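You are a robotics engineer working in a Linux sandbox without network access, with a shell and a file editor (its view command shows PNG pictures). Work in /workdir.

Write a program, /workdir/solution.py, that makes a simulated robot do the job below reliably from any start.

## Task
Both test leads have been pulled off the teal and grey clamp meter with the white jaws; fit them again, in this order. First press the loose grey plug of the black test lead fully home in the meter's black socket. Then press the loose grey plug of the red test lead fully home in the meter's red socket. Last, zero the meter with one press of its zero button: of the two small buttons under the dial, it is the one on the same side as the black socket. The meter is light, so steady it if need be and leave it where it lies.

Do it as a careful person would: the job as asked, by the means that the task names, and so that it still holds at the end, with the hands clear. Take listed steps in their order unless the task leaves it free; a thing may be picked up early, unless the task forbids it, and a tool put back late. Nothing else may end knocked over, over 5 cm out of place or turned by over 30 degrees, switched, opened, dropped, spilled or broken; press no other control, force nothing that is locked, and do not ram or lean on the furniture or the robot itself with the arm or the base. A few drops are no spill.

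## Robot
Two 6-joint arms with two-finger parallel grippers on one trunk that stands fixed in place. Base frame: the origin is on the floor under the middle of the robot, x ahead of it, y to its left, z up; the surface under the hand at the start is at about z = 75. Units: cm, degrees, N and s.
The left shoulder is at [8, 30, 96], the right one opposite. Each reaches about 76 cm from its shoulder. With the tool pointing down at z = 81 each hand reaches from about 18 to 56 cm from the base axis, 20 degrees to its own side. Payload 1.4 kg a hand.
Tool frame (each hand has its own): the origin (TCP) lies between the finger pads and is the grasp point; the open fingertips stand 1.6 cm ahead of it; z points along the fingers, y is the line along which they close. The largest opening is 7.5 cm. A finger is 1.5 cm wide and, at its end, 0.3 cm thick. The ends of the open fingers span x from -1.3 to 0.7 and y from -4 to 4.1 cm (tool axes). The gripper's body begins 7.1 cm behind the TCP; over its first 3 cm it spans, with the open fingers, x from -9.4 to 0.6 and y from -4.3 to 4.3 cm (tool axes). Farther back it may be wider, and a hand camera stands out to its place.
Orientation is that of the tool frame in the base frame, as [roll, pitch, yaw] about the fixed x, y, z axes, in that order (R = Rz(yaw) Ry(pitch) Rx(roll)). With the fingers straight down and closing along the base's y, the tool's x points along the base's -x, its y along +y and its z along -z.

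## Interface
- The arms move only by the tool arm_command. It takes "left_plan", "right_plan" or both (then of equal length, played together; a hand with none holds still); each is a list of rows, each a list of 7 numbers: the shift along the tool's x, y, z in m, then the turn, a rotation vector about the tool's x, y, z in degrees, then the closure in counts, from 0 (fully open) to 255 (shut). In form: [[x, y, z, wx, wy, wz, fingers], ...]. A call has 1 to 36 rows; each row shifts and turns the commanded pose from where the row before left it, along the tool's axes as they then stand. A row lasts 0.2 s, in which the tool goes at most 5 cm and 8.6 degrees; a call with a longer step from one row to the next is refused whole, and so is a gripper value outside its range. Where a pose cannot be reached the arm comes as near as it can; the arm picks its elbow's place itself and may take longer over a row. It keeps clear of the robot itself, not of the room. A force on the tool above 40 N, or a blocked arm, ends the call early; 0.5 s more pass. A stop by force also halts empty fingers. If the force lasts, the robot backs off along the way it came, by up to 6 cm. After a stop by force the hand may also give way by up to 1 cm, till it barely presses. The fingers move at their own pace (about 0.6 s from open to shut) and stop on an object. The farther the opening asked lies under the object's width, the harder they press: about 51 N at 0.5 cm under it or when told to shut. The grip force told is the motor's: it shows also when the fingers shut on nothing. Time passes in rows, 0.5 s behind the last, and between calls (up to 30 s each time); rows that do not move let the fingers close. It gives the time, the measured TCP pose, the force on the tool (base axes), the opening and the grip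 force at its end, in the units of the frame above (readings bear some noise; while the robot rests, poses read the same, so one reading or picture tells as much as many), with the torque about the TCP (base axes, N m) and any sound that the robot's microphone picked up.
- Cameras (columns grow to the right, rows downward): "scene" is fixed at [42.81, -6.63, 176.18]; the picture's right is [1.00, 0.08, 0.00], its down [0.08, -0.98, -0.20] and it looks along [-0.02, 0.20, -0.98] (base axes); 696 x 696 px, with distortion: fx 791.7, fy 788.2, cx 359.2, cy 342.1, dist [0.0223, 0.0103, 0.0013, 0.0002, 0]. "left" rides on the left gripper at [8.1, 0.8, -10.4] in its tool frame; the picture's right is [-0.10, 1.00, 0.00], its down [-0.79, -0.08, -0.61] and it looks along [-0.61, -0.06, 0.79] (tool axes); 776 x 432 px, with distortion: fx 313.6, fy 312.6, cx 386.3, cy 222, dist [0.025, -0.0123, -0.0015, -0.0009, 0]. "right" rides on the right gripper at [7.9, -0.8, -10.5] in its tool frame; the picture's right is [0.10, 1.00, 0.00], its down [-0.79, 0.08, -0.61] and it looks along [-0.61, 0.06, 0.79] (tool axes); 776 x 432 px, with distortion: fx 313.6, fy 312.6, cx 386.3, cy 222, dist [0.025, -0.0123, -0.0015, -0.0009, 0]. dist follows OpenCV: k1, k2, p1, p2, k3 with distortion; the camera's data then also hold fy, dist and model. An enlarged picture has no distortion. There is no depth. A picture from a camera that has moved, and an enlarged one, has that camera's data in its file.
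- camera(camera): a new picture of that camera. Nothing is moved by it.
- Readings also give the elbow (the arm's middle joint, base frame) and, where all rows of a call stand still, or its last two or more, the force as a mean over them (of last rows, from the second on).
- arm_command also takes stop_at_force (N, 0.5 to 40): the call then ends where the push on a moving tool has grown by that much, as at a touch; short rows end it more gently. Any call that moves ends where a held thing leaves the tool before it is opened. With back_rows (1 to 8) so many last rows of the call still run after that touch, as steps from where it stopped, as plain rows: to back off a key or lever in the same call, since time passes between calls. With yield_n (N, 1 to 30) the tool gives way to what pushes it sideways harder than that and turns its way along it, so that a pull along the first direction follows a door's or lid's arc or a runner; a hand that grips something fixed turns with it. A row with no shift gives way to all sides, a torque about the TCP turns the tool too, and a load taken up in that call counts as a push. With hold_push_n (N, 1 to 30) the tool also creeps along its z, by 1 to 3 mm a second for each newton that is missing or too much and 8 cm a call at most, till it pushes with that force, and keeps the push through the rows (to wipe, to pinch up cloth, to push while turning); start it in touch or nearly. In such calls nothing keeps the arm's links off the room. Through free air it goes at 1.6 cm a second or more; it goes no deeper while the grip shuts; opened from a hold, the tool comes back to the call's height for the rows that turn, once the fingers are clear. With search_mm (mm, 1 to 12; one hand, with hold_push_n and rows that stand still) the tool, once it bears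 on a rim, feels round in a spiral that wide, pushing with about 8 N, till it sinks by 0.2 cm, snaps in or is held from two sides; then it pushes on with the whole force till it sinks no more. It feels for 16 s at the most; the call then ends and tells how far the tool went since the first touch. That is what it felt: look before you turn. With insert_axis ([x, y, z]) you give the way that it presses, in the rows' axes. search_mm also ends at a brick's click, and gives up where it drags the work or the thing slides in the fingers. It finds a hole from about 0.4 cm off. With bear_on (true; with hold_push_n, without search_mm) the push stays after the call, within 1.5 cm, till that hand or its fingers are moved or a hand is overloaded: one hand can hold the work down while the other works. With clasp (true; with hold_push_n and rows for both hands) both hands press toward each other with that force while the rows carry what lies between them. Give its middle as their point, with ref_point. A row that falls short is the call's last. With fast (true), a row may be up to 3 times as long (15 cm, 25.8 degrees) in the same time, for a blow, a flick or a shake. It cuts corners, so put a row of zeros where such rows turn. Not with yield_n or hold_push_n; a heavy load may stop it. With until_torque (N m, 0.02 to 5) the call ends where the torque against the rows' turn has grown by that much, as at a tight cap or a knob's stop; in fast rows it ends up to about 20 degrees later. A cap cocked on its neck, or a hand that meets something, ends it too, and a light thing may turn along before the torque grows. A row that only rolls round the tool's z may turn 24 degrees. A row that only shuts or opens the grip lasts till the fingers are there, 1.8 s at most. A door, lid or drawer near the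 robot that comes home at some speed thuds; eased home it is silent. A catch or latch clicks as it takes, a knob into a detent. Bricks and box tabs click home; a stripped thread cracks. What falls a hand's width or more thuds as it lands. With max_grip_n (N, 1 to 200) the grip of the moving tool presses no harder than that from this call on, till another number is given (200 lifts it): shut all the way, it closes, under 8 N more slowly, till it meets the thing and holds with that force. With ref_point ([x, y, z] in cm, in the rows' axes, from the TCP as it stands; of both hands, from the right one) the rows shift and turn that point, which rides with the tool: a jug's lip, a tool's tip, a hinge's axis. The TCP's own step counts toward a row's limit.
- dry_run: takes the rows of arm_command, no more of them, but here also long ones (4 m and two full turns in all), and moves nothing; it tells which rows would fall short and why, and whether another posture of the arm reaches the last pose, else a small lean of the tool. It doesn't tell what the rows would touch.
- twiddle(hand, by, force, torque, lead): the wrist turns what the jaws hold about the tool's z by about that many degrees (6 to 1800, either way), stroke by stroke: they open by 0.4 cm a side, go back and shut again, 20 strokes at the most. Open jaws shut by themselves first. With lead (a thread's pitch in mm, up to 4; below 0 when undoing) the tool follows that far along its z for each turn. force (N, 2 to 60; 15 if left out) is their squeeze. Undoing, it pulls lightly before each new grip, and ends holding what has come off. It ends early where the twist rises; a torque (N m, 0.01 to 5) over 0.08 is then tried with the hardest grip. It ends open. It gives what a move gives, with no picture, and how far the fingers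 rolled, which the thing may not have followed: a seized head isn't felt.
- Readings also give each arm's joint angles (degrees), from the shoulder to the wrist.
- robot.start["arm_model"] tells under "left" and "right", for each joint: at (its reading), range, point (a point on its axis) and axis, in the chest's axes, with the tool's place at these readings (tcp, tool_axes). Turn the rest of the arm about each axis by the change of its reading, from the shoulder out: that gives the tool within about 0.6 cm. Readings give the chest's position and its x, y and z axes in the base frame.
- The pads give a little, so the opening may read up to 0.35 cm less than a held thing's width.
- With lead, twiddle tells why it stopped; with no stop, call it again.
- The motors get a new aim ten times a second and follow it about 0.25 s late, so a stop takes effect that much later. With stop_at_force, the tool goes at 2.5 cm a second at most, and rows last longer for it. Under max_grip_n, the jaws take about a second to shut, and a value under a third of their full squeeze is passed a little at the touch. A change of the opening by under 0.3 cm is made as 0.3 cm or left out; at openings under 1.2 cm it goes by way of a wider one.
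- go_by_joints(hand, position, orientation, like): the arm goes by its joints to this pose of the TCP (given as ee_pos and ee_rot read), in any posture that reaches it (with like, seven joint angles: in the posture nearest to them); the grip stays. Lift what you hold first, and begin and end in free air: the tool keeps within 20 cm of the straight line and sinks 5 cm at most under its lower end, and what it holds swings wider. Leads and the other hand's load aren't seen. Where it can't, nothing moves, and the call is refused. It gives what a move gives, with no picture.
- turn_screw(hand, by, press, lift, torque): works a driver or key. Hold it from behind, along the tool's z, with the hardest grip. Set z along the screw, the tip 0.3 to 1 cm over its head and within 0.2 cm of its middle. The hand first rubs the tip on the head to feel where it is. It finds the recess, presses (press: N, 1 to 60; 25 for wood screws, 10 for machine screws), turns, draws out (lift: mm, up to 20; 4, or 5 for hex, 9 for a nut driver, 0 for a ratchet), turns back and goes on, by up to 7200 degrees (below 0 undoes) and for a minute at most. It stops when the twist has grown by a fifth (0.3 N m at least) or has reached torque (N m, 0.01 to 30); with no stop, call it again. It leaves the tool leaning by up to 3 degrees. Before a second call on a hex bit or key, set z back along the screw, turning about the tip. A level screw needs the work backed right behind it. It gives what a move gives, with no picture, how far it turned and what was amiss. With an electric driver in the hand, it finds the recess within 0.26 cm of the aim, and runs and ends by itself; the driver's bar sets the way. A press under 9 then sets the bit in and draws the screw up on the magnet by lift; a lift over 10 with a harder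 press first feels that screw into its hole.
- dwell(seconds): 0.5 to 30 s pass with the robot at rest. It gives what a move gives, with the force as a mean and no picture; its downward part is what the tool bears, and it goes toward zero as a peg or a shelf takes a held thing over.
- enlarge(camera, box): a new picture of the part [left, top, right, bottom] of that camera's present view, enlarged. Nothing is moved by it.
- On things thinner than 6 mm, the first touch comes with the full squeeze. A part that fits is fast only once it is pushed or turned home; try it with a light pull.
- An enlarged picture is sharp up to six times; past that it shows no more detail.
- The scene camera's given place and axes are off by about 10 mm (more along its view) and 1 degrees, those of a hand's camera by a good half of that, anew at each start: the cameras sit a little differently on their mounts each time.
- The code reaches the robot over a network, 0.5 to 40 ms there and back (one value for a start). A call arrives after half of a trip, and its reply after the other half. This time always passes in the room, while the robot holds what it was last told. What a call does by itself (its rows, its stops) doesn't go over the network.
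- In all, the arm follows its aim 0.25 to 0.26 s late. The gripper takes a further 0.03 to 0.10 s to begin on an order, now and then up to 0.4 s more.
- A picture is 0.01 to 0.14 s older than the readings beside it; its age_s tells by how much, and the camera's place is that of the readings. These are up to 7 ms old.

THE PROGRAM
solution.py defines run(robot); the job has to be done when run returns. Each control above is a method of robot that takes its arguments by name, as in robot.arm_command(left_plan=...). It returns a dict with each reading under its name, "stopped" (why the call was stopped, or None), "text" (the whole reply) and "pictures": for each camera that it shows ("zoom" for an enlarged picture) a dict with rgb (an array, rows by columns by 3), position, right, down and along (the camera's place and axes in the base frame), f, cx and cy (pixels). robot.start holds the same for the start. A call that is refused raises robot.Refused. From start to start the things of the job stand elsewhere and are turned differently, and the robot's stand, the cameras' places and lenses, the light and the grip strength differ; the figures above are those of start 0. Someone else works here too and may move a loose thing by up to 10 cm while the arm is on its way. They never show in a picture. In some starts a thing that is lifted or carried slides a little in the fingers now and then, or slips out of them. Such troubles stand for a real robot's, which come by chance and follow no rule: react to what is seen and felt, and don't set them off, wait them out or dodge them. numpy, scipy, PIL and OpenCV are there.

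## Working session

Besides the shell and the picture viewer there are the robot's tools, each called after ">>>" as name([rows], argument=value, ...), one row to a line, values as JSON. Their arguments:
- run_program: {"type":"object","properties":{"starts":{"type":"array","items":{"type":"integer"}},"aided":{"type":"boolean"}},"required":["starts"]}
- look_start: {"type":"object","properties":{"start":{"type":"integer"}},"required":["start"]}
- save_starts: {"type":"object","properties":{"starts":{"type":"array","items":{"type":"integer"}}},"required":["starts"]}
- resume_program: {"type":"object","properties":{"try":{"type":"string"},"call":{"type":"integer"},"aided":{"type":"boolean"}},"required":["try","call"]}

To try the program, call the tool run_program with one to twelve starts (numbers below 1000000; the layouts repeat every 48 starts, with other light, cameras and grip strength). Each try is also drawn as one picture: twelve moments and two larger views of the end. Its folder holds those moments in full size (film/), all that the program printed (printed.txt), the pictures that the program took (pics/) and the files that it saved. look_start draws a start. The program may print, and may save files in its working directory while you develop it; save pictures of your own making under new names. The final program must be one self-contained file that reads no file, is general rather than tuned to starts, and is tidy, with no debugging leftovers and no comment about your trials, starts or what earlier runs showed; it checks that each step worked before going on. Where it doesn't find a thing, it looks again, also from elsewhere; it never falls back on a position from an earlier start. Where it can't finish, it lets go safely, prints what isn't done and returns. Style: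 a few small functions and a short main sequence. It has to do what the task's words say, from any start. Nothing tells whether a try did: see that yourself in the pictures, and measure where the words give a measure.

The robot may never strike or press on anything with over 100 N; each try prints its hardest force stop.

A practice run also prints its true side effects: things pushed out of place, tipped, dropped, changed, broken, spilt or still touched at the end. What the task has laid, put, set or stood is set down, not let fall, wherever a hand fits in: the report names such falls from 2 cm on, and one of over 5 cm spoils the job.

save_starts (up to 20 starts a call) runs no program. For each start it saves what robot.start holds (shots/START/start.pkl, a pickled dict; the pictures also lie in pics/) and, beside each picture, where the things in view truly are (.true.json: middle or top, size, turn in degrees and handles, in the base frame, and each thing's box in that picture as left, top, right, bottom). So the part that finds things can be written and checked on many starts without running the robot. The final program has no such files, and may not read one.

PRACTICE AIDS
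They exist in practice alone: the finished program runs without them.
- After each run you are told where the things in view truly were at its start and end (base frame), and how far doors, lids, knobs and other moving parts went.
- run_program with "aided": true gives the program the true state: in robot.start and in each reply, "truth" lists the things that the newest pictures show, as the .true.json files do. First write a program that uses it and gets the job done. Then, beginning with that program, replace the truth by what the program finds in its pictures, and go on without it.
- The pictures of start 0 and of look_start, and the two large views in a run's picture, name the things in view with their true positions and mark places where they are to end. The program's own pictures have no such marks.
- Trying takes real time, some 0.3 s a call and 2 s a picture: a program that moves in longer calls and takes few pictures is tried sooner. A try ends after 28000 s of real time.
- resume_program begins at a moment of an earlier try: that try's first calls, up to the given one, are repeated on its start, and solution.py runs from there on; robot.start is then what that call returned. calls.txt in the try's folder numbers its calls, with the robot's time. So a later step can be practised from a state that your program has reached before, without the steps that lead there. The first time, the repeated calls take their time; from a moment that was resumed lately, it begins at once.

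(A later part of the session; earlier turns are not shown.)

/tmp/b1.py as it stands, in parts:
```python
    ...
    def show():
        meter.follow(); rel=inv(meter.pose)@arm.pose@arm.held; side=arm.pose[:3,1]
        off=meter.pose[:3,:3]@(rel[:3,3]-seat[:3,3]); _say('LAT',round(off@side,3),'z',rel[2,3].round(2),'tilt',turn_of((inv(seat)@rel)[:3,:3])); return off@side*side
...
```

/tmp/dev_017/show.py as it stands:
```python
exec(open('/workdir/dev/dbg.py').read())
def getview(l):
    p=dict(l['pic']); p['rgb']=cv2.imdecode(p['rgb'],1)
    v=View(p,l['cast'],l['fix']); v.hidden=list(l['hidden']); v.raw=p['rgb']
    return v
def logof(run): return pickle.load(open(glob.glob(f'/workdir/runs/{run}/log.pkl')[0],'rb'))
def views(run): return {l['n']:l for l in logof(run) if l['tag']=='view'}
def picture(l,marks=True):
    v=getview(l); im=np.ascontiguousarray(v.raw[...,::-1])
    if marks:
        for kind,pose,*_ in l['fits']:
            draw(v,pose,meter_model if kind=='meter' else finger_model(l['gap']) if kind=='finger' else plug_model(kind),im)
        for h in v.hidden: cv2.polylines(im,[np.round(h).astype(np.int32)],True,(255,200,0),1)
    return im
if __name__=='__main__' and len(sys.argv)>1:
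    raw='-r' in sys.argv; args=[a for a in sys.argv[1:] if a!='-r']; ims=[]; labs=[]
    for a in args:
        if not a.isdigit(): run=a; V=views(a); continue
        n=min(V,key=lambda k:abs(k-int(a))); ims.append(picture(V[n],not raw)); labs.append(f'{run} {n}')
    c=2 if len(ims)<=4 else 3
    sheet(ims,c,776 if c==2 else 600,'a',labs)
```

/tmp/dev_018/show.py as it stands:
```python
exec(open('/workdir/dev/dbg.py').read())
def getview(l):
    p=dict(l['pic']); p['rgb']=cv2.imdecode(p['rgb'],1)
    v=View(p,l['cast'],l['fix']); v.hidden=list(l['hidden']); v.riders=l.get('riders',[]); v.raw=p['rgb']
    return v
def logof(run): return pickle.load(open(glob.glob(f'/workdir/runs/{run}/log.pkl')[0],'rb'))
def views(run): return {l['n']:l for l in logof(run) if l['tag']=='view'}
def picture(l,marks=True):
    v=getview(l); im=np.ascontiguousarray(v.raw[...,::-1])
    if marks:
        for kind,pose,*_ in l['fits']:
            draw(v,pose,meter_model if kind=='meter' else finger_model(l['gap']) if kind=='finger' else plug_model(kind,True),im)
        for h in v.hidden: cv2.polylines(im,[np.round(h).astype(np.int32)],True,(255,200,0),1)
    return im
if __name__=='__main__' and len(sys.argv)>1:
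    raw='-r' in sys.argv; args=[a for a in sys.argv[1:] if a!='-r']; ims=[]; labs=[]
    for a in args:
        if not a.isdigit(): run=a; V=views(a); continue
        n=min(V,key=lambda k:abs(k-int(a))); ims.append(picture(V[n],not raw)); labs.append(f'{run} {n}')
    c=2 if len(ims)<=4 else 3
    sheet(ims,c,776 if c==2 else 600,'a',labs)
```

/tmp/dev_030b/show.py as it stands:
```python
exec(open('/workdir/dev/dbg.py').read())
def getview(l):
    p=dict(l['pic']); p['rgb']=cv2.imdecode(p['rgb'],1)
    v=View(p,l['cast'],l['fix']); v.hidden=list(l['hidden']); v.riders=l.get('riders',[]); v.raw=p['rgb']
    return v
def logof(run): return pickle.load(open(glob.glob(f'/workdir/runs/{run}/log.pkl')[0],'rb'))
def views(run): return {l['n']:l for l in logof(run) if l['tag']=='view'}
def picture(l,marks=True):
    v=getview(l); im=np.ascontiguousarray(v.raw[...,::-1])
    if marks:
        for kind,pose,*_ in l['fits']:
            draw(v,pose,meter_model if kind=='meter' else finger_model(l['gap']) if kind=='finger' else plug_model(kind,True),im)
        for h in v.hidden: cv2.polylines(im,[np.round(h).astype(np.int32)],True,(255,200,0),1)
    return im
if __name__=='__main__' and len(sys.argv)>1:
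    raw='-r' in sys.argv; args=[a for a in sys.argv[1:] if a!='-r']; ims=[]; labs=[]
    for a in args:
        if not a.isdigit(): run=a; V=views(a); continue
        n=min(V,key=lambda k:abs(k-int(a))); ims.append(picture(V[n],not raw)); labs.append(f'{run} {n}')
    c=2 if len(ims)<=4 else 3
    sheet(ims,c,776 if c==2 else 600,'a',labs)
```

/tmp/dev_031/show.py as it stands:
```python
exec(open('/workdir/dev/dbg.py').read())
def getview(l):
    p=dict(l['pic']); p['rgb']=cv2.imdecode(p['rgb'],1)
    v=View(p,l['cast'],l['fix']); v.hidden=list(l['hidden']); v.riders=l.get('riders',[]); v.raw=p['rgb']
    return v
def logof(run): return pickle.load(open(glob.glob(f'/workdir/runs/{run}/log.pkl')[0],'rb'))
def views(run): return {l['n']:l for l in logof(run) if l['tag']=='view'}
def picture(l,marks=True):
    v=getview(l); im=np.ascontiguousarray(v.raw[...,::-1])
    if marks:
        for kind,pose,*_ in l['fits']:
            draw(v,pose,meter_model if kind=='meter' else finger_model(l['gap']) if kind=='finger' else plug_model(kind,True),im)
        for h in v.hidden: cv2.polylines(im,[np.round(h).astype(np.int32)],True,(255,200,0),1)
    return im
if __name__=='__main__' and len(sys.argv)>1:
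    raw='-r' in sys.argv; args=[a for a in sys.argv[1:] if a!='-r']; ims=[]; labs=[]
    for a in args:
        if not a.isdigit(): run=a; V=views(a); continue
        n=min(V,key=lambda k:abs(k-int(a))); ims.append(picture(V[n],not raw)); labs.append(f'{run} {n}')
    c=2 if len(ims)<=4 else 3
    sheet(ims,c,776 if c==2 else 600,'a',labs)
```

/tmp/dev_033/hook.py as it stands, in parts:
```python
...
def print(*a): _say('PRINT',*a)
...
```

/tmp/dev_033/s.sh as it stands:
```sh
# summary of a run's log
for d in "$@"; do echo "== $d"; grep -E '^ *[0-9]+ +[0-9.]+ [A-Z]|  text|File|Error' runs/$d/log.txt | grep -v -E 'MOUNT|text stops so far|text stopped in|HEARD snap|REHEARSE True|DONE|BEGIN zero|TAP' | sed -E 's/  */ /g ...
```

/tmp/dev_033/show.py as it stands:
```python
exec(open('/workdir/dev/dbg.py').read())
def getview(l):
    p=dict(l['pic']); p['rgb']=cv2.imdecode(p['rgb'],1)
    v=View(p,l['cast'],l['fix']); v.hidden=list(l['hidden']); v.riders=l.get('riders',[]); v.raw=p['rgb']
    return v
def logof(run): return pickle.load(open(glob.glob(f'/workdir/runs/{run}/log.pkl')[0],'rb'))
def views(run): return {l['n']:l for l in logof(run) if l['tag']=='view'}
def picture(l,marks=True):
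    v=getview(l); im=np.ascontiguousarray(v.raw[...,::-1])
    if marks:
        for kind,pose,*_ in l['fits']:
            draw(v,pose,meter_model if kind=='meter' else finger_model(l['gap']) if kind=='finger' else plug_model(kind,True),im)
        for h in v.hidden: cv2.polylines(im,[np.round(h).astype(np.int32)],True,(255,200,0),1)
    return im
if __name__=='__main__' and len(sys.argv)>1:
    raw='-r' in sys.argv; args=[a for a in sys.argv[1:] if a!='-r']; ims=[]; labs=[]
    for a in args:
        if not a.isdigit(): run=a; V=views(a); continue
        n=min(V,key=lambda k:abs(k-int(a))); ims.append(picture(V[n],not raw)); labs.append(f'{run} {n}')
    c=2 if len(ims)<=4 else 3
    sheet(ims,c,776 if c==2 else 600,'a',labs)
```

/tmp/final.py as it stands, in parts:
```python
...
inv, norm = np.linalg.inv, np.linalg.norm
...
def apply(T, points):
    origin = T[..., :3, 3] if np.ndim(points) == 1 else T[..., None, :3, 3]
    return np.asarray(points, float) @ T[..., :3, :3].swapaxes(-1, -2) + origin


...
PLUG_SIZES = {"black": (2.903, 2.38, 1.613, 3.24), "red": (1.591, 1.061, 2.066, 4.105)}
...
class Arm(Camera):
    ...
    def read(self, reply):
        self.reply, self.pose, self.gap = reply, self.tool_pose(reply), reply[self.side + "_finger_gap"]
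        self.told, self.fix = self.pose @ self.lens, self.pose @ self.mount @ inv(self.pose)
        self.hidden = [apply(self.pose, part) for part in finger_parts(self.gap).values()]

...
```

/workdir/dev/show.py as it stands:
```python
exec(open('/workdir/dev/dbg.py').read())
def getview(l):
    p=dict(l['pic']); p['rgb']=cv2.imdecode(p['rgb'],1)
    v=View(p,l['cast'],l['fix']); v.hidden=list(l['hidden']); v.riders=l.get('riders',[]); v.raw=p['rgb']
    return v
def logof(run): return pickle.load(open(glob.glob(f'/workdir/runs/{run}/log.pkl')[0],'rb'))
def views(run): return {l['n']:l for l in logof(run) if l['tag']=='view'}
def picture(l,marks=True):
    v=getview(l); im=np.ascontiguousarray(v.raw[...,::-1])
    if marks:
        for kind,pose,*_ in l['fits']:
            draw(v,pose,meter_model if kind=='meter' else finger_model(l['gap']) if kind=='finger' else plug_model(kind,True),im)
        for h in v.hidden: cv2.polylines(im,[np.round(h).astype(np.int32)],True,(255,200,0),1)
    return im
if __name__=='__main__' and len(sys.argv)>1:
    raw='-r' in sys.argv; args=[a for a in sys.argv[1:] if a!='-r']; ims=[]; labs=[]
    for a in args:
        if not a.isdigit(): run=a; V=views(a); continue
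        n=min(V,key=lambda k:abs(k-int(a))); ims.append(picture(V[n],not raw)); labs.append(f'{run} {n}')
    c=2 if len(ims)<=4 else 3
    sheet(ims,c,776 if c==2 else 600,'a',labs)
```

```bash
cd /workdir; cat > dev/t68.py <<'E'
import sys; sys.argv=sys.argv[:1]
exec(open('dev/show.py').read().split("if __name__")[0])
import re
cases=[('022_start15',74,'ok'),('022_start25',32,'unseen'),('022_start25',77,'unseen'),('022_start25',118,'ok'),('028_start28',155,'slip'),('028_start28',183,'ok'),('028_start28',271,'slip'),('028_start28',298,'ok'),('028_start29',291,'slip'),('028_start29',356,'unseen'),('030_start41',94,'ok'),('030_start42',87,'slip'),('030_start44',74,'ok'),('031_start58',65,'ok'),('031_start58',212,'turned'),('031_start90',80,'ok'),('031_start90',215,'ok'),('031_start93',66,'slip'),('033_start106',70,'unseen'),('033_start113',161,'ok'),('033_start138',96,'ok'),('037_start217',35,'ok'),('037_start233',184,'unseen'),('037_start233',231,'ok'),('037_start233',276,'slip'),('037_start233',316,'ok'),('037_start237',70,'turned')]
for run,n,what in cases:
    V=views(run); s=''
    for k in sorted(V):
        l=V[k]
        if n<k<n+7 and l['cam']!='scene' and l['fits'] and l['gap']<0.7:
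            kind,p,share,cnt,g=max(l['fits'],key=lambda f:f[2]*f[3]); h=inv(l['pose'])@p
            th,neck,ln=PLUG_SIZES[kind][1:]
            a=apply(h,(neck+0.218,0,th)); b=apply(h,(ln,0,th))
            s+=f" | {k} {kind[0]} gap{l['gap']} sh{share:.2f} thick x{a[0]:.2f} z{a[2]:.2f} thin x{b[0]:.2f} z{b[2]:.2f}"
    print(run,n,what,s)
E
python3 dev/t68.py
```

```text
022_start15 74 ok  | 76 b gap0.53 sh0.66 thick x-0.14 z1.29 thin x1.17 z0.79 | 80 b gap0.53 sh0.86 thick x-0.21 z1.30 thin x1.08 z0.73
022_start25 32 unseen  | 34 b gap0.57 sh0.99 thick x0.47 z0.79 thin x-0.91 z0.49 | 38 b gap0.57 sh0.92 thick x0.47 z0.71 thin x-0.90 z0.40
022_start25 77 unseen  | 79 b gap0.59 sh0.85 thick x0.69 z0.90 thin x-0.69 z0.63 | 83 b gap0.57 sh0.97 thick x0.56 z0.67 thin x-0.80 z0.30
022_start25 118 ok  | 120 b gap0.49 sh0.92 thick x-0.24 z1.50 thin x0.81 z0.57 | 124 b gap0.49 sh0.96 thick x-0.10 z1.45 thin x0.97 z0.54
028_start28 155 slip  | 157 r gap0.55 sh0.92 thick x0.87 z0.90 thin x-0.92 z1.24
028_start28 183 ok  | 185 r gap0.55 sh0.98 thick x1.28 z0.94 thin x-0.54 z0.94 | 189 r gap0.55 sh0.94 thick x1.19 z0.90 thin x-0.63 z0.90
028_start28 271 slip  | 273 r gap0.47 sh0.70 thick x-0.36 z1.59 thin x1.35 z0.98
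028_start28 298 ok  | 300 r gap0.47 sh1.00 thick x-0.01 z1.95 thin x1.39 z0.78 | 304 r gap0.47 sh0.94 thick x-0.05 z1.92 thin x1.35 z0.76
028_start29 291 slip  | 293 b gap0.53 sh0.95 thick x-0.17 z1.47 thin x1.02 z0.71
028_start29 356 unseen  | 358 b gap0.5 sh0.73 thick x0.16 z1.62 thin x1.23 z0.71 | 362 b gap0.5 sh0.92 thick x0.09 z1.63 thin x1.15 z0.69
030_start41 94 ok  | 96 b gap0.53 sh0.89 thick x0.83 z0.91 thin x-0.58 z0.91
030_start42 87 slip  | 89 r gap0.55 sh0.79 thick x0.97 z0.98 thin x-0.81 z1.35
030_start44 74 ok  | 76 b gap0.54 sh0.99 thick x0.84 z0.54 thin x-0.56 z0.64
031_start58 65 ok  | 67 b gap0.56 sh0.93 thick x0.87 z0.84 thin x-0.53 z0.93 | 71 b gap0.56 sh0.94 thick x1.03 z0.82 thin x-0.37 z0.90
031_start58 212 turned  | 214 r gap0.52 sh0.00 thick x-0.61 z1.24 thin x1.10 z0.62
031_start90 80 ok  | 82 r gap0.59 sh0.84 thick x0.94 z0.78 thin x-0.85 z1.09 | 86 r gap0.56 sh0.84 thick x0.74 z0.90 thin x-1.06 z1.23
031_start90 215 ok  | 217 b gap0.5 sh0.81 thick x0.03 z1.71 thin x1.13 z0.84 | 221 b gap0.5 sh0.96 thick x-0.01 z1.75 thin x1.09 z0.87
031_start93 66 slip  | 68 b gap0.52 sh0.91 thick x0.98 z0.88 thin x-0.43 z0.94
033_start106 70 unseen  | 72 b gap0.59 sh0.72 thick x0.80 z0.14 thin x-0.59 z-0.06
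033_start113 161 ok  | 163 b gap0.49 sh0.88 thick x0.03 z1.72 thin x1.14 z0.84 | 167 b gap0.49 sh0.80 thick x0.03 z1.69 thin x1.12 z0.80
033_start138 96 ok  | 98 r gap0.49 sh0.71 thick x-0.52 z1.83 thin x1.07 z0.95 | 102 r gap0.49 sh0.81 thick x-0.52 z1.85 thin x1.07 z0.96
037_start217 35 ok  | 37 b gap0.59 sh0.84 thick x0.79 z0.50 thin x-0.61 z0.53 | 41 b gap0.59 sh0.82 thick x0.82 z0.48 thin x-0.59 z0.50
037_start233 184 unseen  | 186 b gap0.53 sh0.96 thick x0.08 z1.48 thin x1.28 z0.74 | 190 b gap0.53 sh0.96 thick x0.03 z1.46 thin x1.23 z0.72
037_start233 231 ok  | 233 b gap0.58 sh0.91 thick x-0.42 z1.71 thin x0.82 z1.04 | 237 b gap0.56 sh0.84 thick x-0.48 z1.66 thin x0.77 z0.99
037_start233 276 slip 
037_start233 316 ok  | 318 b gap0.52 sh0.98 thick x0.01 z1.53 thin x1.05 z0.58 | 322 b gap0.52 sh0.78 thick x-0.06 z1.49 thin x0.96 z0.52
037_start237 70 turned  | 72 b gap0.5 sh0.99 thick x1.12 z0.80 thin x-0.29 z0.80 | 76 b gap0.57 sh0.13 thick x0.19 z1.35 thin x-1.18 z1.69
```

```bash
cd /workdir; awk '$1>=187 && $1<=193' runs/037_start233/log.txt | cut -c1-200; awk '$1>=234 && $1<=240' runs/037_start233/log.txt | cut -c1-200; awk '$1>=73 && $1<=82' runs/033_start106/log.txt | cut -c1-200; python3 dev/show.py 037_start233 192 239 033_start106 79 028_start29 364
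```

```text
187 279.9   move r 4 [41.89 10.57 83.76] h-21 t34 r9 lag [0.16 0.4  1.4 ] F [ 0.1 -1.4 -3.8] gap 0.53 lee15
187 279.9 BEGIN hand_over
188 279.9 REHEARSE True every row is in reach
189 284.8   move r 19 [35.19 -1.92 90.87] h58 t19 r48 lag [-0.03  0.04  0.62] F [-2.6  0.  -1.1] gap 0.53 lee25
190 284.8  fit right black [37.11 -0.13 88.29] z[-0.6   0.37  0.71] h-120 0.96 60 moved [ 0.09 -0.05 -0.05] 1
190 284.8  fit right black [37.09 -0.2  88.31] z[-0.6   0.37  0.71] h-120 0.95 60 moved [0.18 0.27 0.02] 0
192 294.0   move l 37 [31.43  4.57 95.78] h-118 t31 r45 lag [-0.15 -0.09 -0.15] F [1.9 0.6 1.6] gap 2.23 lee22
193 294.0  fit left black [38.07 -3.86 89.71] z[-0.69  0.4   0.61] h-109 0.28 38 moved [ 0.97 -3.73  1.42] 19
193 294.0 PRINT Starting this step again: the plug is not where it was.
234 393.3   move l 4 [35.09  8.26 82.77] h15 t26 r-0 lag [ 0.28 -0.39  0.63] F [ 0.4  0.7 -2.1] gap 0.58 lee13
234 393.3 BEGIN hand_over
235 393.3 REHEARSE True every row is in reach
236 399.9   move l 27 [35.87 -9.71 92.33] h177 t-13 r75 lag [-0.18 -0.   -0.27] F [-0.4  1.9  2.7] gap 0.56 lee15
237 399.9  fit left black [ 37.09 -12.02  89.22] z[ 0.   -0.26  0.97] h90 0.84 26 moved [-0.08  0.01 -0.06] 0
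238 406.1   move r 28 [ 37.16 -15.84  98.95] h89 t54 r0 lag [-0.02  0.4   0.18] F [-1.9  0.2 -1.3] gap 2.18 lee22
239 406.1  fit right black [ 35.06 -11.95  90.79] z[ 0.1  -0.65  0.75] h88 0.62 91 moved [-2.03  0.07  1.57] 27
239 406.1 PRINT Starting this step again: the target is out of reach.
240 409.7   move r 3 [ 37.29 -15.75  98.98] h90 t55 r0 lag [-0.15  0.31  0.15] F [ 0.6 -0.7  0.5] gap 7.45 lee22
 73 125.6   move r 4 [33.69 15.15 83.95] h155 t-0 r-8 lag [ 0.49 -0.01  1.12] F [ 1.9  1.  -3.3] gap 0.59 lee10
 73 125.6 BEGIN hand_over
 74 125.6 REHEARSE True every row is in reach
 76 134.5   move r 37 [40.22 -1.07 89.03] h-54 t-22 r26 lag [-0.02  0.07  0.87] F [ 3.5  1.6 -1.3] gap 0.59 lee34
 77 134.5  fit right black [37.1  -0.18 88.18] z[0.64 0.39 0.66] h-45 0.67 86 moved [ 0.1  -0.08  0.04] 1
 77 134.5  fit right black [37.07 -0.21 88.24] z[0.69 0.42 0.59] h-48 0.73 91 moved [-0.31  0.24  0.17] 6
 78 140.2   move l 22 [43.68  5.12 94.72] h-31 t15 r-50 lag [-0.01 -0.3  -0.14] F [-6.9  1.7  0.8] gap 2.24 lee28
 79 140.2  fit left black [36.94  2.29 90.34] z[0.62 0.61 0.49] h-33 0.56 57 moved [-0.13  2.49  2.1 ] 20
 79 140.2 PRINT Starting this step again: the plug is not where it was.
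 80 144.0   move l 3 [43.7   5.15 94.75] h-30 t15 r-50 lag [-0.03 -0.33 -0.17] F [ 1.5 -0.7 -0.3] gap 7.5 lee28
 81 147.6   move l 15 [25.24 44.8  93.89] h35 t15 r-0 lag [-0.24  0.2   0.11] F [-0.4 -1.4 -1.2] gap 7.5 lee15
 81 147.6 BEGIN lay_down
 82 148.6   move r 1 [40.21 -0.99 89.47] h-54 t-22 r27 lag [-0.01 -0.01  0.93] F [ 5.7  2.1 -1.5] gap 0.59 lee34
```

View /workdir/viz/a.png

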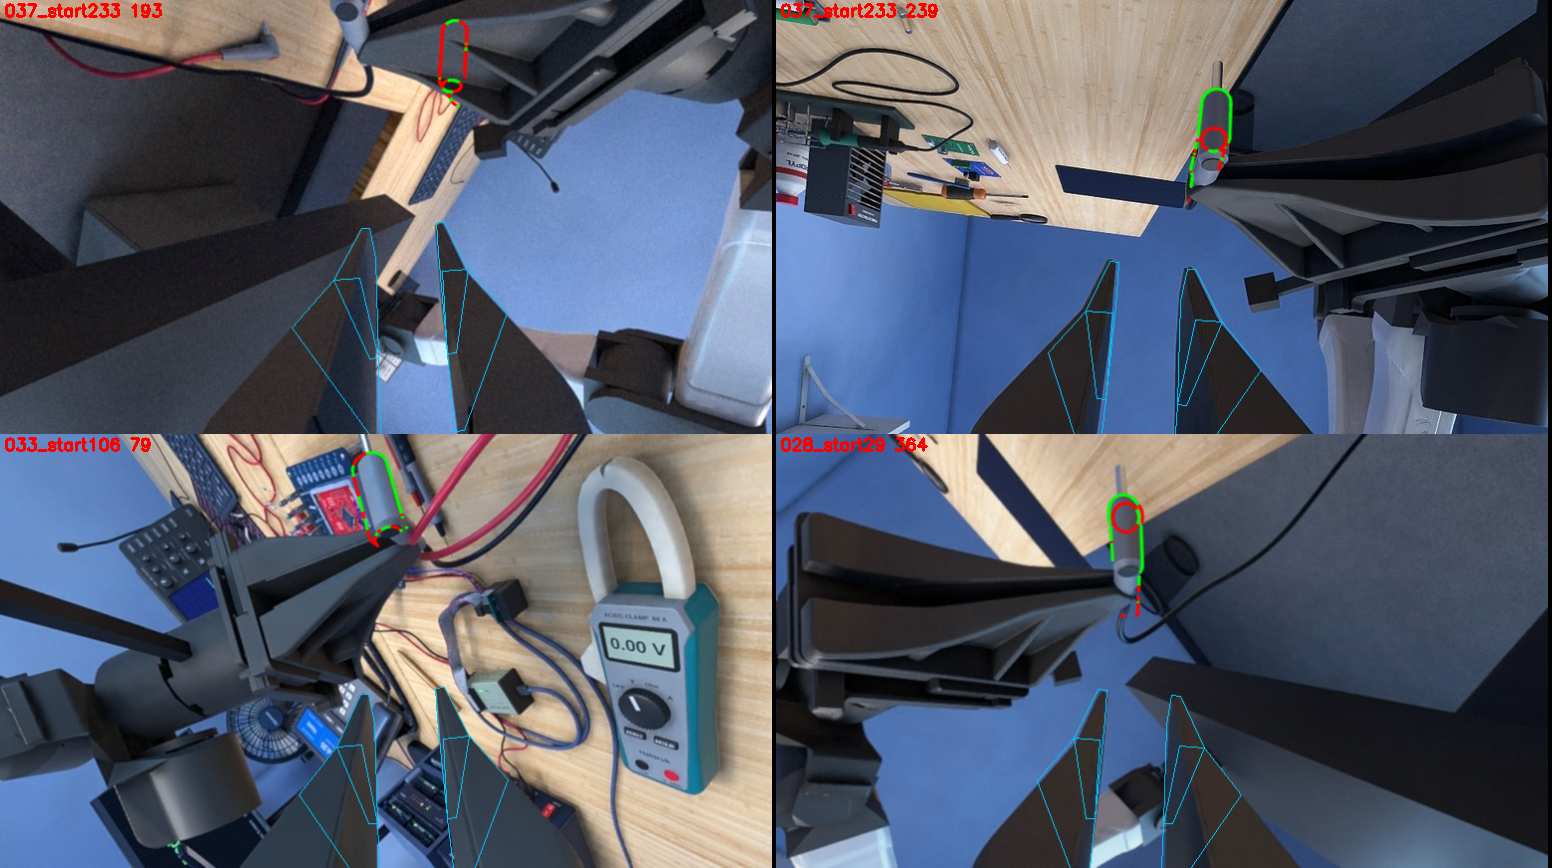

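```bash
cd /workdir; for f in runs/0[23]*/log.txt; do r=$(echo $f | cut -d/ -f2); case $r in 020*|021*|022*|023*|024*|027*|032*|034*|035*|036*) continue;; esac; awk -v r=$r '/ PLUG /{c=$4} / GRASP .* seat /{g=$0; on=1; t=""; sub(/.*cost /,"",g)} on&&/PRESS/{t=t"p"} on&&/INSERT False/{t=t"F"} on&&(/step again/||/INSERT True/){s=$0; sub(/.*again: /,"",s); sub(/.*INSERT/,"",s); print g, c, r, t, "=>", substr(s,1,50); on=0}' $f; done | sed 's/right [0-9]*//' | sort -n | awk '$1>=19'
```

```text
19.2 flip 1 h-45 t38 r6  red 037_start192 p =>  True
19.4 flip 1 h-32 t42 r0  red 030_start41  => the meter is not where it was.
19.5 flip 1 h-120 t40 r1  red 037_start192 ppppFpF => the plug is not in yet.
19.5 flip 1 h38 t37 r1  red 033_start140  => the socket is out of reach with this grasp.
19.9 flip 1 h-1 t19 r4  red 028_start23 p =>  True
20.1 flip 0 h166 t6 r24  black 028_start28 p =>  True
20.5 flip 0 h166 t10 r25  black 031_start76 ppppppppFpppppF => the plug does not snap home.
20.6 flip 1 h135 t30 r-0  black 037_start236 p =>  True
20.9 flip 0 h-115 t43 r-4  black 033_start137 pppp => the left arm has stopped in row 20 (left hand): th
21.3 flip 0 h-14 t-10 r-2  red 033_start99 p =>  True
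22.4 flip 0 h3 t-6 r1  black 033_start113  => the target has turned.
22.7 flip 1 h-4 t39 r7  red 030_start41 p =>  True
23.1 flip 1 h10 t8 r-8  red 037_start228 p =>  True
23.6 flip 0 h-7 t-4 r0  black 030_start39 p =>  True
23.9 flip 1 h-13 t51 r-3  black 028_start29  => the socket is out of reach with this grasp.
24.0 flip 0 h140 t-1 r-11  red 030_start38 p =>  True
24.0 flip 1 h3 t24 r-8  red 031_start84  => the meter is not where it was.
24.1 flip 0 h119 t37 r-6  black 031_start77 pp =>  True
24.9 flip 0 h171 t-22 r11  black 031_start60 p =>  True
24.9 flip 1 h-4 t46 r7  red 030_start41 ppp => the left arm has stopped in row 23 (left hand): th
26.9 flip 0 h166 t10 r24  black 033_start124 p =>  True
27.6 flip 1 h-41 t46 r17  black 028_start29  => the socket is out of reach with this grasp.
28.0 flip 1 h-21 t8 r-7  red 031_start75 p =>  True
28.2 flip 1 h69 t48 r12  black 033_start99 p =>  True
29.5 flip 1 h2 t22 r-4  red 033_start132  => the socket is out of reach with this grasp.
29.8 flip 0 h-27 t45 r-2  red 037_start207  => a pose is out of reach.
30.2 flip 0 h-41 t27 r0  red 037_start212 FpppF => the plug is not in yet.
31.2 flip 0 h-42 t39 r-19  black 033_start106  => the meter is not where it was.
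31.4 flip 0 h-5 t10 r-20  black 031_start87 p =>  True
32.1 flip 1 h-39 t45 r-2  red 033_start130 p =>  True
32.5 flip 0 h10 t28 r-1  black 030_start45 p =>  True
32.8 flip 0 h13 t6 r-3  red 031_start87 p =>  True
34.6 flip 1 h-29 t42 r3  red 031_start58  => the meter is not where it was.
36.4 flip 1 h-13 t42 r0  red 037_start197  => the right arm has stopped in row 5 (right hand): t
37.1 flip 1 h-13 t43 r0  red 033_start101 p =>  True
38.0 flip 0 h-47 t27 r21  black 033_start106 p =>  True
39.7 flip 1 h9 t42 r-8  red 030_start36 p =>  True
40.3 flip 0 h16 t5 r-9  red 030_start39 p =>  True
40.7 flip 0 h-131 t-7 r12  black 037_start211 p =>  True
42.3 flip 1 h-8 t41 r-8  red 031_start58  => the plug has turned in the fingers.
44.1 flip 1 h-84 t48 r-4  red 031_start58 pppp => the left arm has stopped in row 20 (left hand): th
44.9 flip 1 h20 t42 r6  red 037_start197 p =>  True
46.3 flip 0 h-13 t40 r1  red 037_start212 FpppF => the plug is not in yet.
46.6 flip 1 h-128 t35 r6  red 037_start211 pp =>  True
48.3 flip 1 h-19 t36 r1  red 031_start84 p =>  True
49.9 flip 0 h156 t2 r-5  black 031_start90 pp =>  True
56.5 flip 1 h-99 t47 r1  red 031_start58  => the meter does not stay in its place.
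60.5 flip 1 h12 t45 r-4  red 033_start106 p =>  True
69.9 flip 1 h-6 t33 r-10  red 033_start132 p =>  True
```

```bash
cd /workdir; cat dev/t20.py; cat dev/dbg.py; cat dev/ed.py; cat dev/build.sh dev/lim.sh; W=260 N=90 sh dev/s.sh 033_start141 030_start45 033_start140 | grep -v -E 'REHEARSE|SURVEY' | grep -v 'put down and taken' | head -60
```

```text
# offline planner over all layouts
exec(open('/workdir/dev/dbg.py').read())
S={**pickle.load(open('dev/scene0.pkl','rb')),**pickle.load(open('dev/scene1.pkl','rb'))}
class B:
    def __init__(s,m): s.meter=m; s.seated={}; s.failed=[]; s.meters={k:m for k in SHOULDER}; s.arms={k:type('A',(),{'drift':0*Z}) for k in SHOULDER}
    def solids(s,m): return meter_solids(m)+[x for c,seat in s.seated.items() for x in plug_solids(c,m@seat)]
    def doubt(s,k,T): return 0
    def failures(s,k): return 0
def tl(T): return np.degrees(np.arcsin(-T[2,0]))
for s in map(int,sys.argv[1:]):
    q,cast,o=S[s]; v=View(q,cast,np.eye(4)); b=B(o['meter']); b.spots=bare_spots(v); line=f'{s:2d}'; t0=time.time()
    for c in PLUGS:
        P=o[c].copy(); P[2,3]+=TABLE-apply(P,THE_PLUG[c].corners)[:,2].min(); lead=read_lead(v,c,P,b.meter); b.hindrance=hindrance(b,c,lead); b.detour=detour_cost(b,c,lead)
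        line+=f' | {c[0]} l{angle(P[:3,2],Z):.0f} e{lead.ease:.0f} D{b.detour:.0f}'; sides=list(SHOULDER); nb=None
        if lead.free<99: line+=f' PIN{lead.free:.0f}/{lacking(c,lead):.0f}'
        sides=[choose_puller(b,c,P,lead)] if lacking(c,lead)>0 else list(SHOULDER)
        G=grasps(b,c,{k:P for k in sides},lead)
        if not G: line+=' NONE'; continue
        g=G[0]; line+=f' {g.cost:.0f} {g.side[0]} {g.sequel[:4]} t{tl(P@g.tool):.0f} r{degrees_between(g.tool,g.shut):.0f}'; side=g.side; held=inv(g.shut); st=heading_of(P@g.shut)[None]+lead.ease
        if lacking(c,lead)>0:
            cost,hold,wait,sh=choose_pull(b,side,c,held,shifted(P,first_lift(P,lead)),lead); line+=f' PULL {cost:.0f} x{hold[0,3]:.0f} turn{degrees_between(wait,P@g.shut):.0f} {sh[:3,3].round()}'
        if g.sequel=='hand over':
            cost,pl,take=choose_meeting(b,g.side,c,held,lead,st[0]); side=OTHER[side]; st=turned_with(st,pl@inv(held),pl,take); held=inv(take); line+=f' M{cost:.0f} f{int(take[0,0]>0)}'
        cost,seat=cheapest(seat_costs(b,side,c,held[None],lead,st),SEATS[c]); b.seated[c]=seat
        line+=f' seat {cost:.0f} y{bearing(seat[:3,0]):.0f} t{tl(b.meter@seat@inv(held)):.0f} f{int(held[0,0]>0)} b{st[0]-heading_of(b.meter@seat@inv(held)):.0f}'
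    cost,p,side=min(((*choose_press(b,sd),sd) for sd in SHOULDER),key=lambda t:t[0])
    print(line,f'| z {cost:.0f} {side[0]} t{tl(b.meter@p):.0f} {time.time()-t0:.0f}s',flush=True)
import pickle,json,time,sys,glob
for n in ('p1_geom','p2_shapes','p3_vision','p4_arm','p5_plan','sheet'): exec(open(f'/workdir/dev/{n}.py').read())
np.set_printoptions(precision=2, suppress=True, linewidth=170)
def load(p):
    j=json.load(open(p+'.json')); j={k:(np.array(v) if isinstance(v,list) else v) for k,v in j.items()}; j['rgb']=cv2.imread(p+'.png')[...,::-1].copy(); return j
def undist(p):
    K=np.array([[p['f'],0,p['cx']],[0,p['fy'],p['cy']],[0,0,1]]); K2=K.copy(); K2[1,1]=p['f']
    q=dict(p); q['rgb']=cv2.undistort(p['rgb'],K,np.array(p['dist']),None,K2); return q
def pose_of(r,hand): return frame(r[hand+'_ee_pos'],Rotation.from_euler('xyz',r[hand+'_ee_rot'],degrees=True).as_matrix())
def draw(view,pose,model,im=None,reach=3):
    if im is None: im=np.ascontiguousarray(np.clip(view.rgb[...,::-1]*165,0,255).astype(np.uint8))
    f=match(view,pose,model,reach)
    if f is None: return im
    P,N,E,W=f; uv=view.project(apply(pose,P)); m=abs(((uv-E)*N).sum(1))
    for p,w,e in zip(uv,W,m): cv2.circle(im,(int(p[0]*16),int(p[1]*16)),18,(0,255,0) if w>.5 and e<1.3 else (0,0,255),-1,cv2.LINE_AA,4)
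    return im

def bundle(items,params,free,make,model_of,install,reaches=(5,4,3,2.5,2.5),dof=6,prior=None,sig=None):
    """items: [view,pose,key]; make(params,key)->parts; install(params) sets globals"""
    from scipy.sparse import lil_matrix
    p0=dict(params)
    for reach in reaches:
        install(params); D=[]
        for v,pose,key in items:
            TRACE.clear(); f=match(v,pose,model_of(key),reach); D.append((f,list(TRACE)))
        def res(x,raw=False):
            p=dict(params); p.update(zip(free,x[:len(free)])); out=[]; cache={}
            for i,((v,pose,key),(f,tr)) in enumerate(zip(items,D)):
                if key not in cache: cache[key]=make(p,key)
                parts=cache[key]; s=np.zeros(6); s[:dof]=x[len(free)+dof*i:len(free)+dof*i+dof]
                P=np.vstack([parts[n][a]*(1-w)+parts[n][b]*w for n,a,b,w in tr])
                m=((v.project(apply(pose@frame(s[:3],turn(s[3:]*10)),P))-f[2])*f[1]).sum(1)
                out.append(m[f[3]>.5] if raw else np.sqrt(f[3]*np.log1p((m/max(reach/4,.5))**2))*np.sign(m))
            if not raw: out.append([(p[k]-p0[k])/(sig or {}).get(k,0.3) for k in free])
            return np.concatenate(out)
        x0=np.r_[[params[k] for k in free],np.zeros(dof*len(items))]
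        r=least_squares(res,x0,method='lm',max_nfev=15*len(x0))
        x=r.x; e=res(x,True); params.update(zip(free,map(float,x[:len(free)])))
        for i,it in enumerate(items):
            s=np.zeros(6); s[:dof]=x[len(free)+dof*i:len(free)+dof*i+dof]; it[1]=it[1]@frame(s[:3],turn(s[3:]*10))
    install(params)
    sd=np.sqrt(np.diag(np.linalg.pinv(r.jac.T@r.jac)))[:len(free)]
    print('median miss',np.median(abs(e)),{k:(round(params[k],3),round(float(s),3)) for k,s in zip(free,sd)})
    return params
def sub(f,a,b):
    f='/workdir/dev/'+[n for n in __import__('os').listdir('/workdir/dev') if n.startswith(f) and n.endswith('.py')][0]
    s=open(f).read(); assert s.count(a)==1,(f,s.count(a),a); open(f,'w').write(s.replace(a,b))
def cut(f,a,b,new=''):
    f='/workdir/dev/'+[n for n in __import__('os').listdir('/workdir/dev') if n.startswith(f) and n.endswith('.py')][0]
    s=open(f).read(); i=s.index(a); j=s.index(b,i) if b else len(s); open(f,'w').write(s[:i]+new+s[j:]); return s[i:j]
cd /workdir; cat dev/p[1-6]_*.py > /tmp/final.py; if [ "$1" = final ]; then cp /tmp/final.py solution.py; else cat /tmp/final.py dev/hook.py $1 > solution.py; fi; python3 -c "exec(open('solution.py').read())" && wc -l solution.py
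# build with a sim-time limit
cd /workdir; sh dev/build.sh >/dev/null; sed -i "s/globals().get('_LIMIT',[0-9]*)/$1/" solution.py; grep -c "_LIMIT=$1" solution.py
== 033_start141

22 PLUG black [35.92 -8.83 75.01] h9 ease -158 
27 GRASP right seat [34.07 -8.58 74.92] h10 cost 18.6 flip 0 h10 t27 r-1 right 0 | 34 TAKEN 0.99 | 41 CARRY yaw -120 sl0 h-32 t30 r-1 | 57 PRESS 17 | 62 INSERT True
76 PLUG red [ 50.29 -17.85 75.02] h-88 ease -50 
78 GRASP right lay down [ 48.28 -16.69 74.08] h-88 cost 85.0 flip 1 h92 t11 r0 right 0 | 86 TAKEN 0.97
112 PLUG red [ 43.7 -17.08 75.08] h-55 ease -100 
114 GRASP right lay down [ 41.52 -16.59 75.4 ] h-54 cost 87.5 flip 0 h-54 t8 r-4 right 10 | 120 TAKEN 0.99
146 PLUG red [ 52.24 -18.4 75.05] h-68 ease -75 
148 GRASP right lay down [ 50.21 -17.83 75.33] h-66 cost 89.4 flip 0 h-66 t41 r-7 right 0 | 154 TAKEN 0.99
180 PLUG red [ 49.8 -13.11 75.07] h-76 ease -69 
182 GRASP left lay down [ 47.3 -14.7 75.94] h-76 cost 88.7 flip 0 h-77 t38 r5 right 10 | 189 TAKEN 0.99
215 PLUG red [ 44.69 -18.01 75.02] h-86 ease -71 
217 GRASP right lay down [ 42.48 -17.88 74.71] h-85 cost 87.6 flip 1 h95 t44 r4 right 0 | 224 TAKEN 0.99
251 PLUG red [ 45.76 -10.87 75.08] h-83 ease -75 
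253 GRASP left lay down [ 43.35 -12.17 75.89] h-83 cost 92.3 flip 0 h-83 t37 r-6 right 0
256 LATE
== 030_start45

22 PLUG black [32.4 -8.69 75.02] h10 ease -139 
24 GRASP right seat [34.01 -8.7 75.08] h10 cost 32.5 flip 0 h10 t28 r-1 right 0 | 31 TAKEN 0.99 | 38 CARRY yaw -120 sl0 h-24 t27 r-1 | 54 PRESS 16 | 59 INSERT True
73 PLUG red [ 46.45 -17.16 75.02] h-87 ease -67 
75 GRASP right lay down [ 48.01 -17.19 75.17] h-86 cost 45.1 flip 0 h-86 t4 r-1 right 0 | 81 TAKEN 0.96
108 PLUG red [ 39.86 -18.08 75.01] h-93 ease -65 
110 GRASP right lay down [ 41.63 -17.76 74.37] h-94 cost 45.0 flip 1 h86 t9 r-1 right 0 | 116 TAKEN 0.99
166 PLUG red [ 46.44 -16.67 74.8 ] h-92 ease -66 
168 GRASP right lay down [ 45.25 -13.58 74.82] h-88 cost 51.4 flip 1 h92 t44 r-0 right 10 | 174 TAKEN 0.99
200 PLUG red [34.72 -8.09 75.08] h-58 ease -80 
202 GRASP left lay down [35.54 -9.61 75.76] h-60 cost 45.2 flip 0 h-59 t12 r-7 right 0 | 208 TAKEN 0.96
234 PLUG red [40.48 -4.23 75.07] h-64 ease -96 
236 GRASP left lay down [41.97 -5.92 75.9 ] h-65 cost 49.7 flip 0 h-65 t39 r-2 right 0 | 242 TAKEN 0.96
267 PLUG red [40.8 -4.19 75.06] h-75 ease -86 
269 GRASP right lay down [42.85 -3.96 75.64] h-74 cost 53.9 flip 1 h106 t13 r2 right 0 | 275 TAKEN 0.96
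300 PLUG red [40.77 0.89 75.06] h-85 ease -36 
302 GRASP left lay down [42.25 -0.52 75.42] h-87 cost 54.4 flip 0 h-87 t2 r-1 right 0 | 310 TAKEN 0.96
338 PLUG red [32.42 4.35 75.54] h-93 ease -30 
340 GRASP left lay down [33.76 3.08 76.04] h-95 cost 55.4 flip 0 h-95 t16 r-0 right 0
360 PRINT AGAIN: the hand does not come to its place.
376 PLUG red [32.42 4.35 75.54] h-93 ease -31 
382 GRASP right lay down [34.39 4.9 75.44] h-93 cost 61.2 flip 1 h87 t4 r-0 right 0 | 390 TAKEN 0.54
415 PLUG red [38.4 3.79 75.79] h-151 ease 20 
417 GRASP left lay down [39.88 2.59 76.44] h-154 cost 50.0 flip 1 h28 t13 r-10 right 0 | 423 TAKEN 0.58
425 PRINT AGAIN: the plug has turned in the fingers. | 425 BEGIN lay_down
446 PLUG red [35.56 -0.19 75.52] h-129 ease 9 
452 GRASP left lay down [36.7 -1.36 76.03] h-131 cost 58.6 flip 1 h49 t-6 r0 right 0 | 460 TAKEN 0.58
466 LATE
== 033_start140

22 PLUG black [40.62 6.91 75. ] h-45 free 15 ease -168 lacks -1 
24 GRASP right seat [40.6 8.1 75.35] h-46 cost 7.3 flip 1 h134 t30 r-0 right 0 | 31 TAKEN 0.99 | 38 CARRY yaw 96 sl0 h-1 t27 r-2 | 51 PRESS 17 | 56 INSERT True
70 PLUG red [47.27 -7.8 75.01] h-142 ease -35 
72 GRASP right seat [47.01 -6.72 75.33] h-142 cost 19.5 flip 1 h38 t37 r1 right 0 | 86 TAKEN 0.96
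90 PRINT AGAIN: the socket is out of reach with this grasp. | 90 BEGIN lay_down
114 PLUG red [50.95 -3.37 75.15] h-168 ease -14 
114 PRINT AGAIN: no hand can take the plug.
124 PLUG red [50.95 -3.37 75.15] h-168 ease -14 
124 PRINT AGAIN: no hand can take the plug.
134 PLUG red [50.95 -3.37 75.15] h-168 ease -14 
134 PRINT AGAIN: no hand can take the plug.
144 PLUG red [50.95 -3.37 75.15] h-168 ease -14 
```

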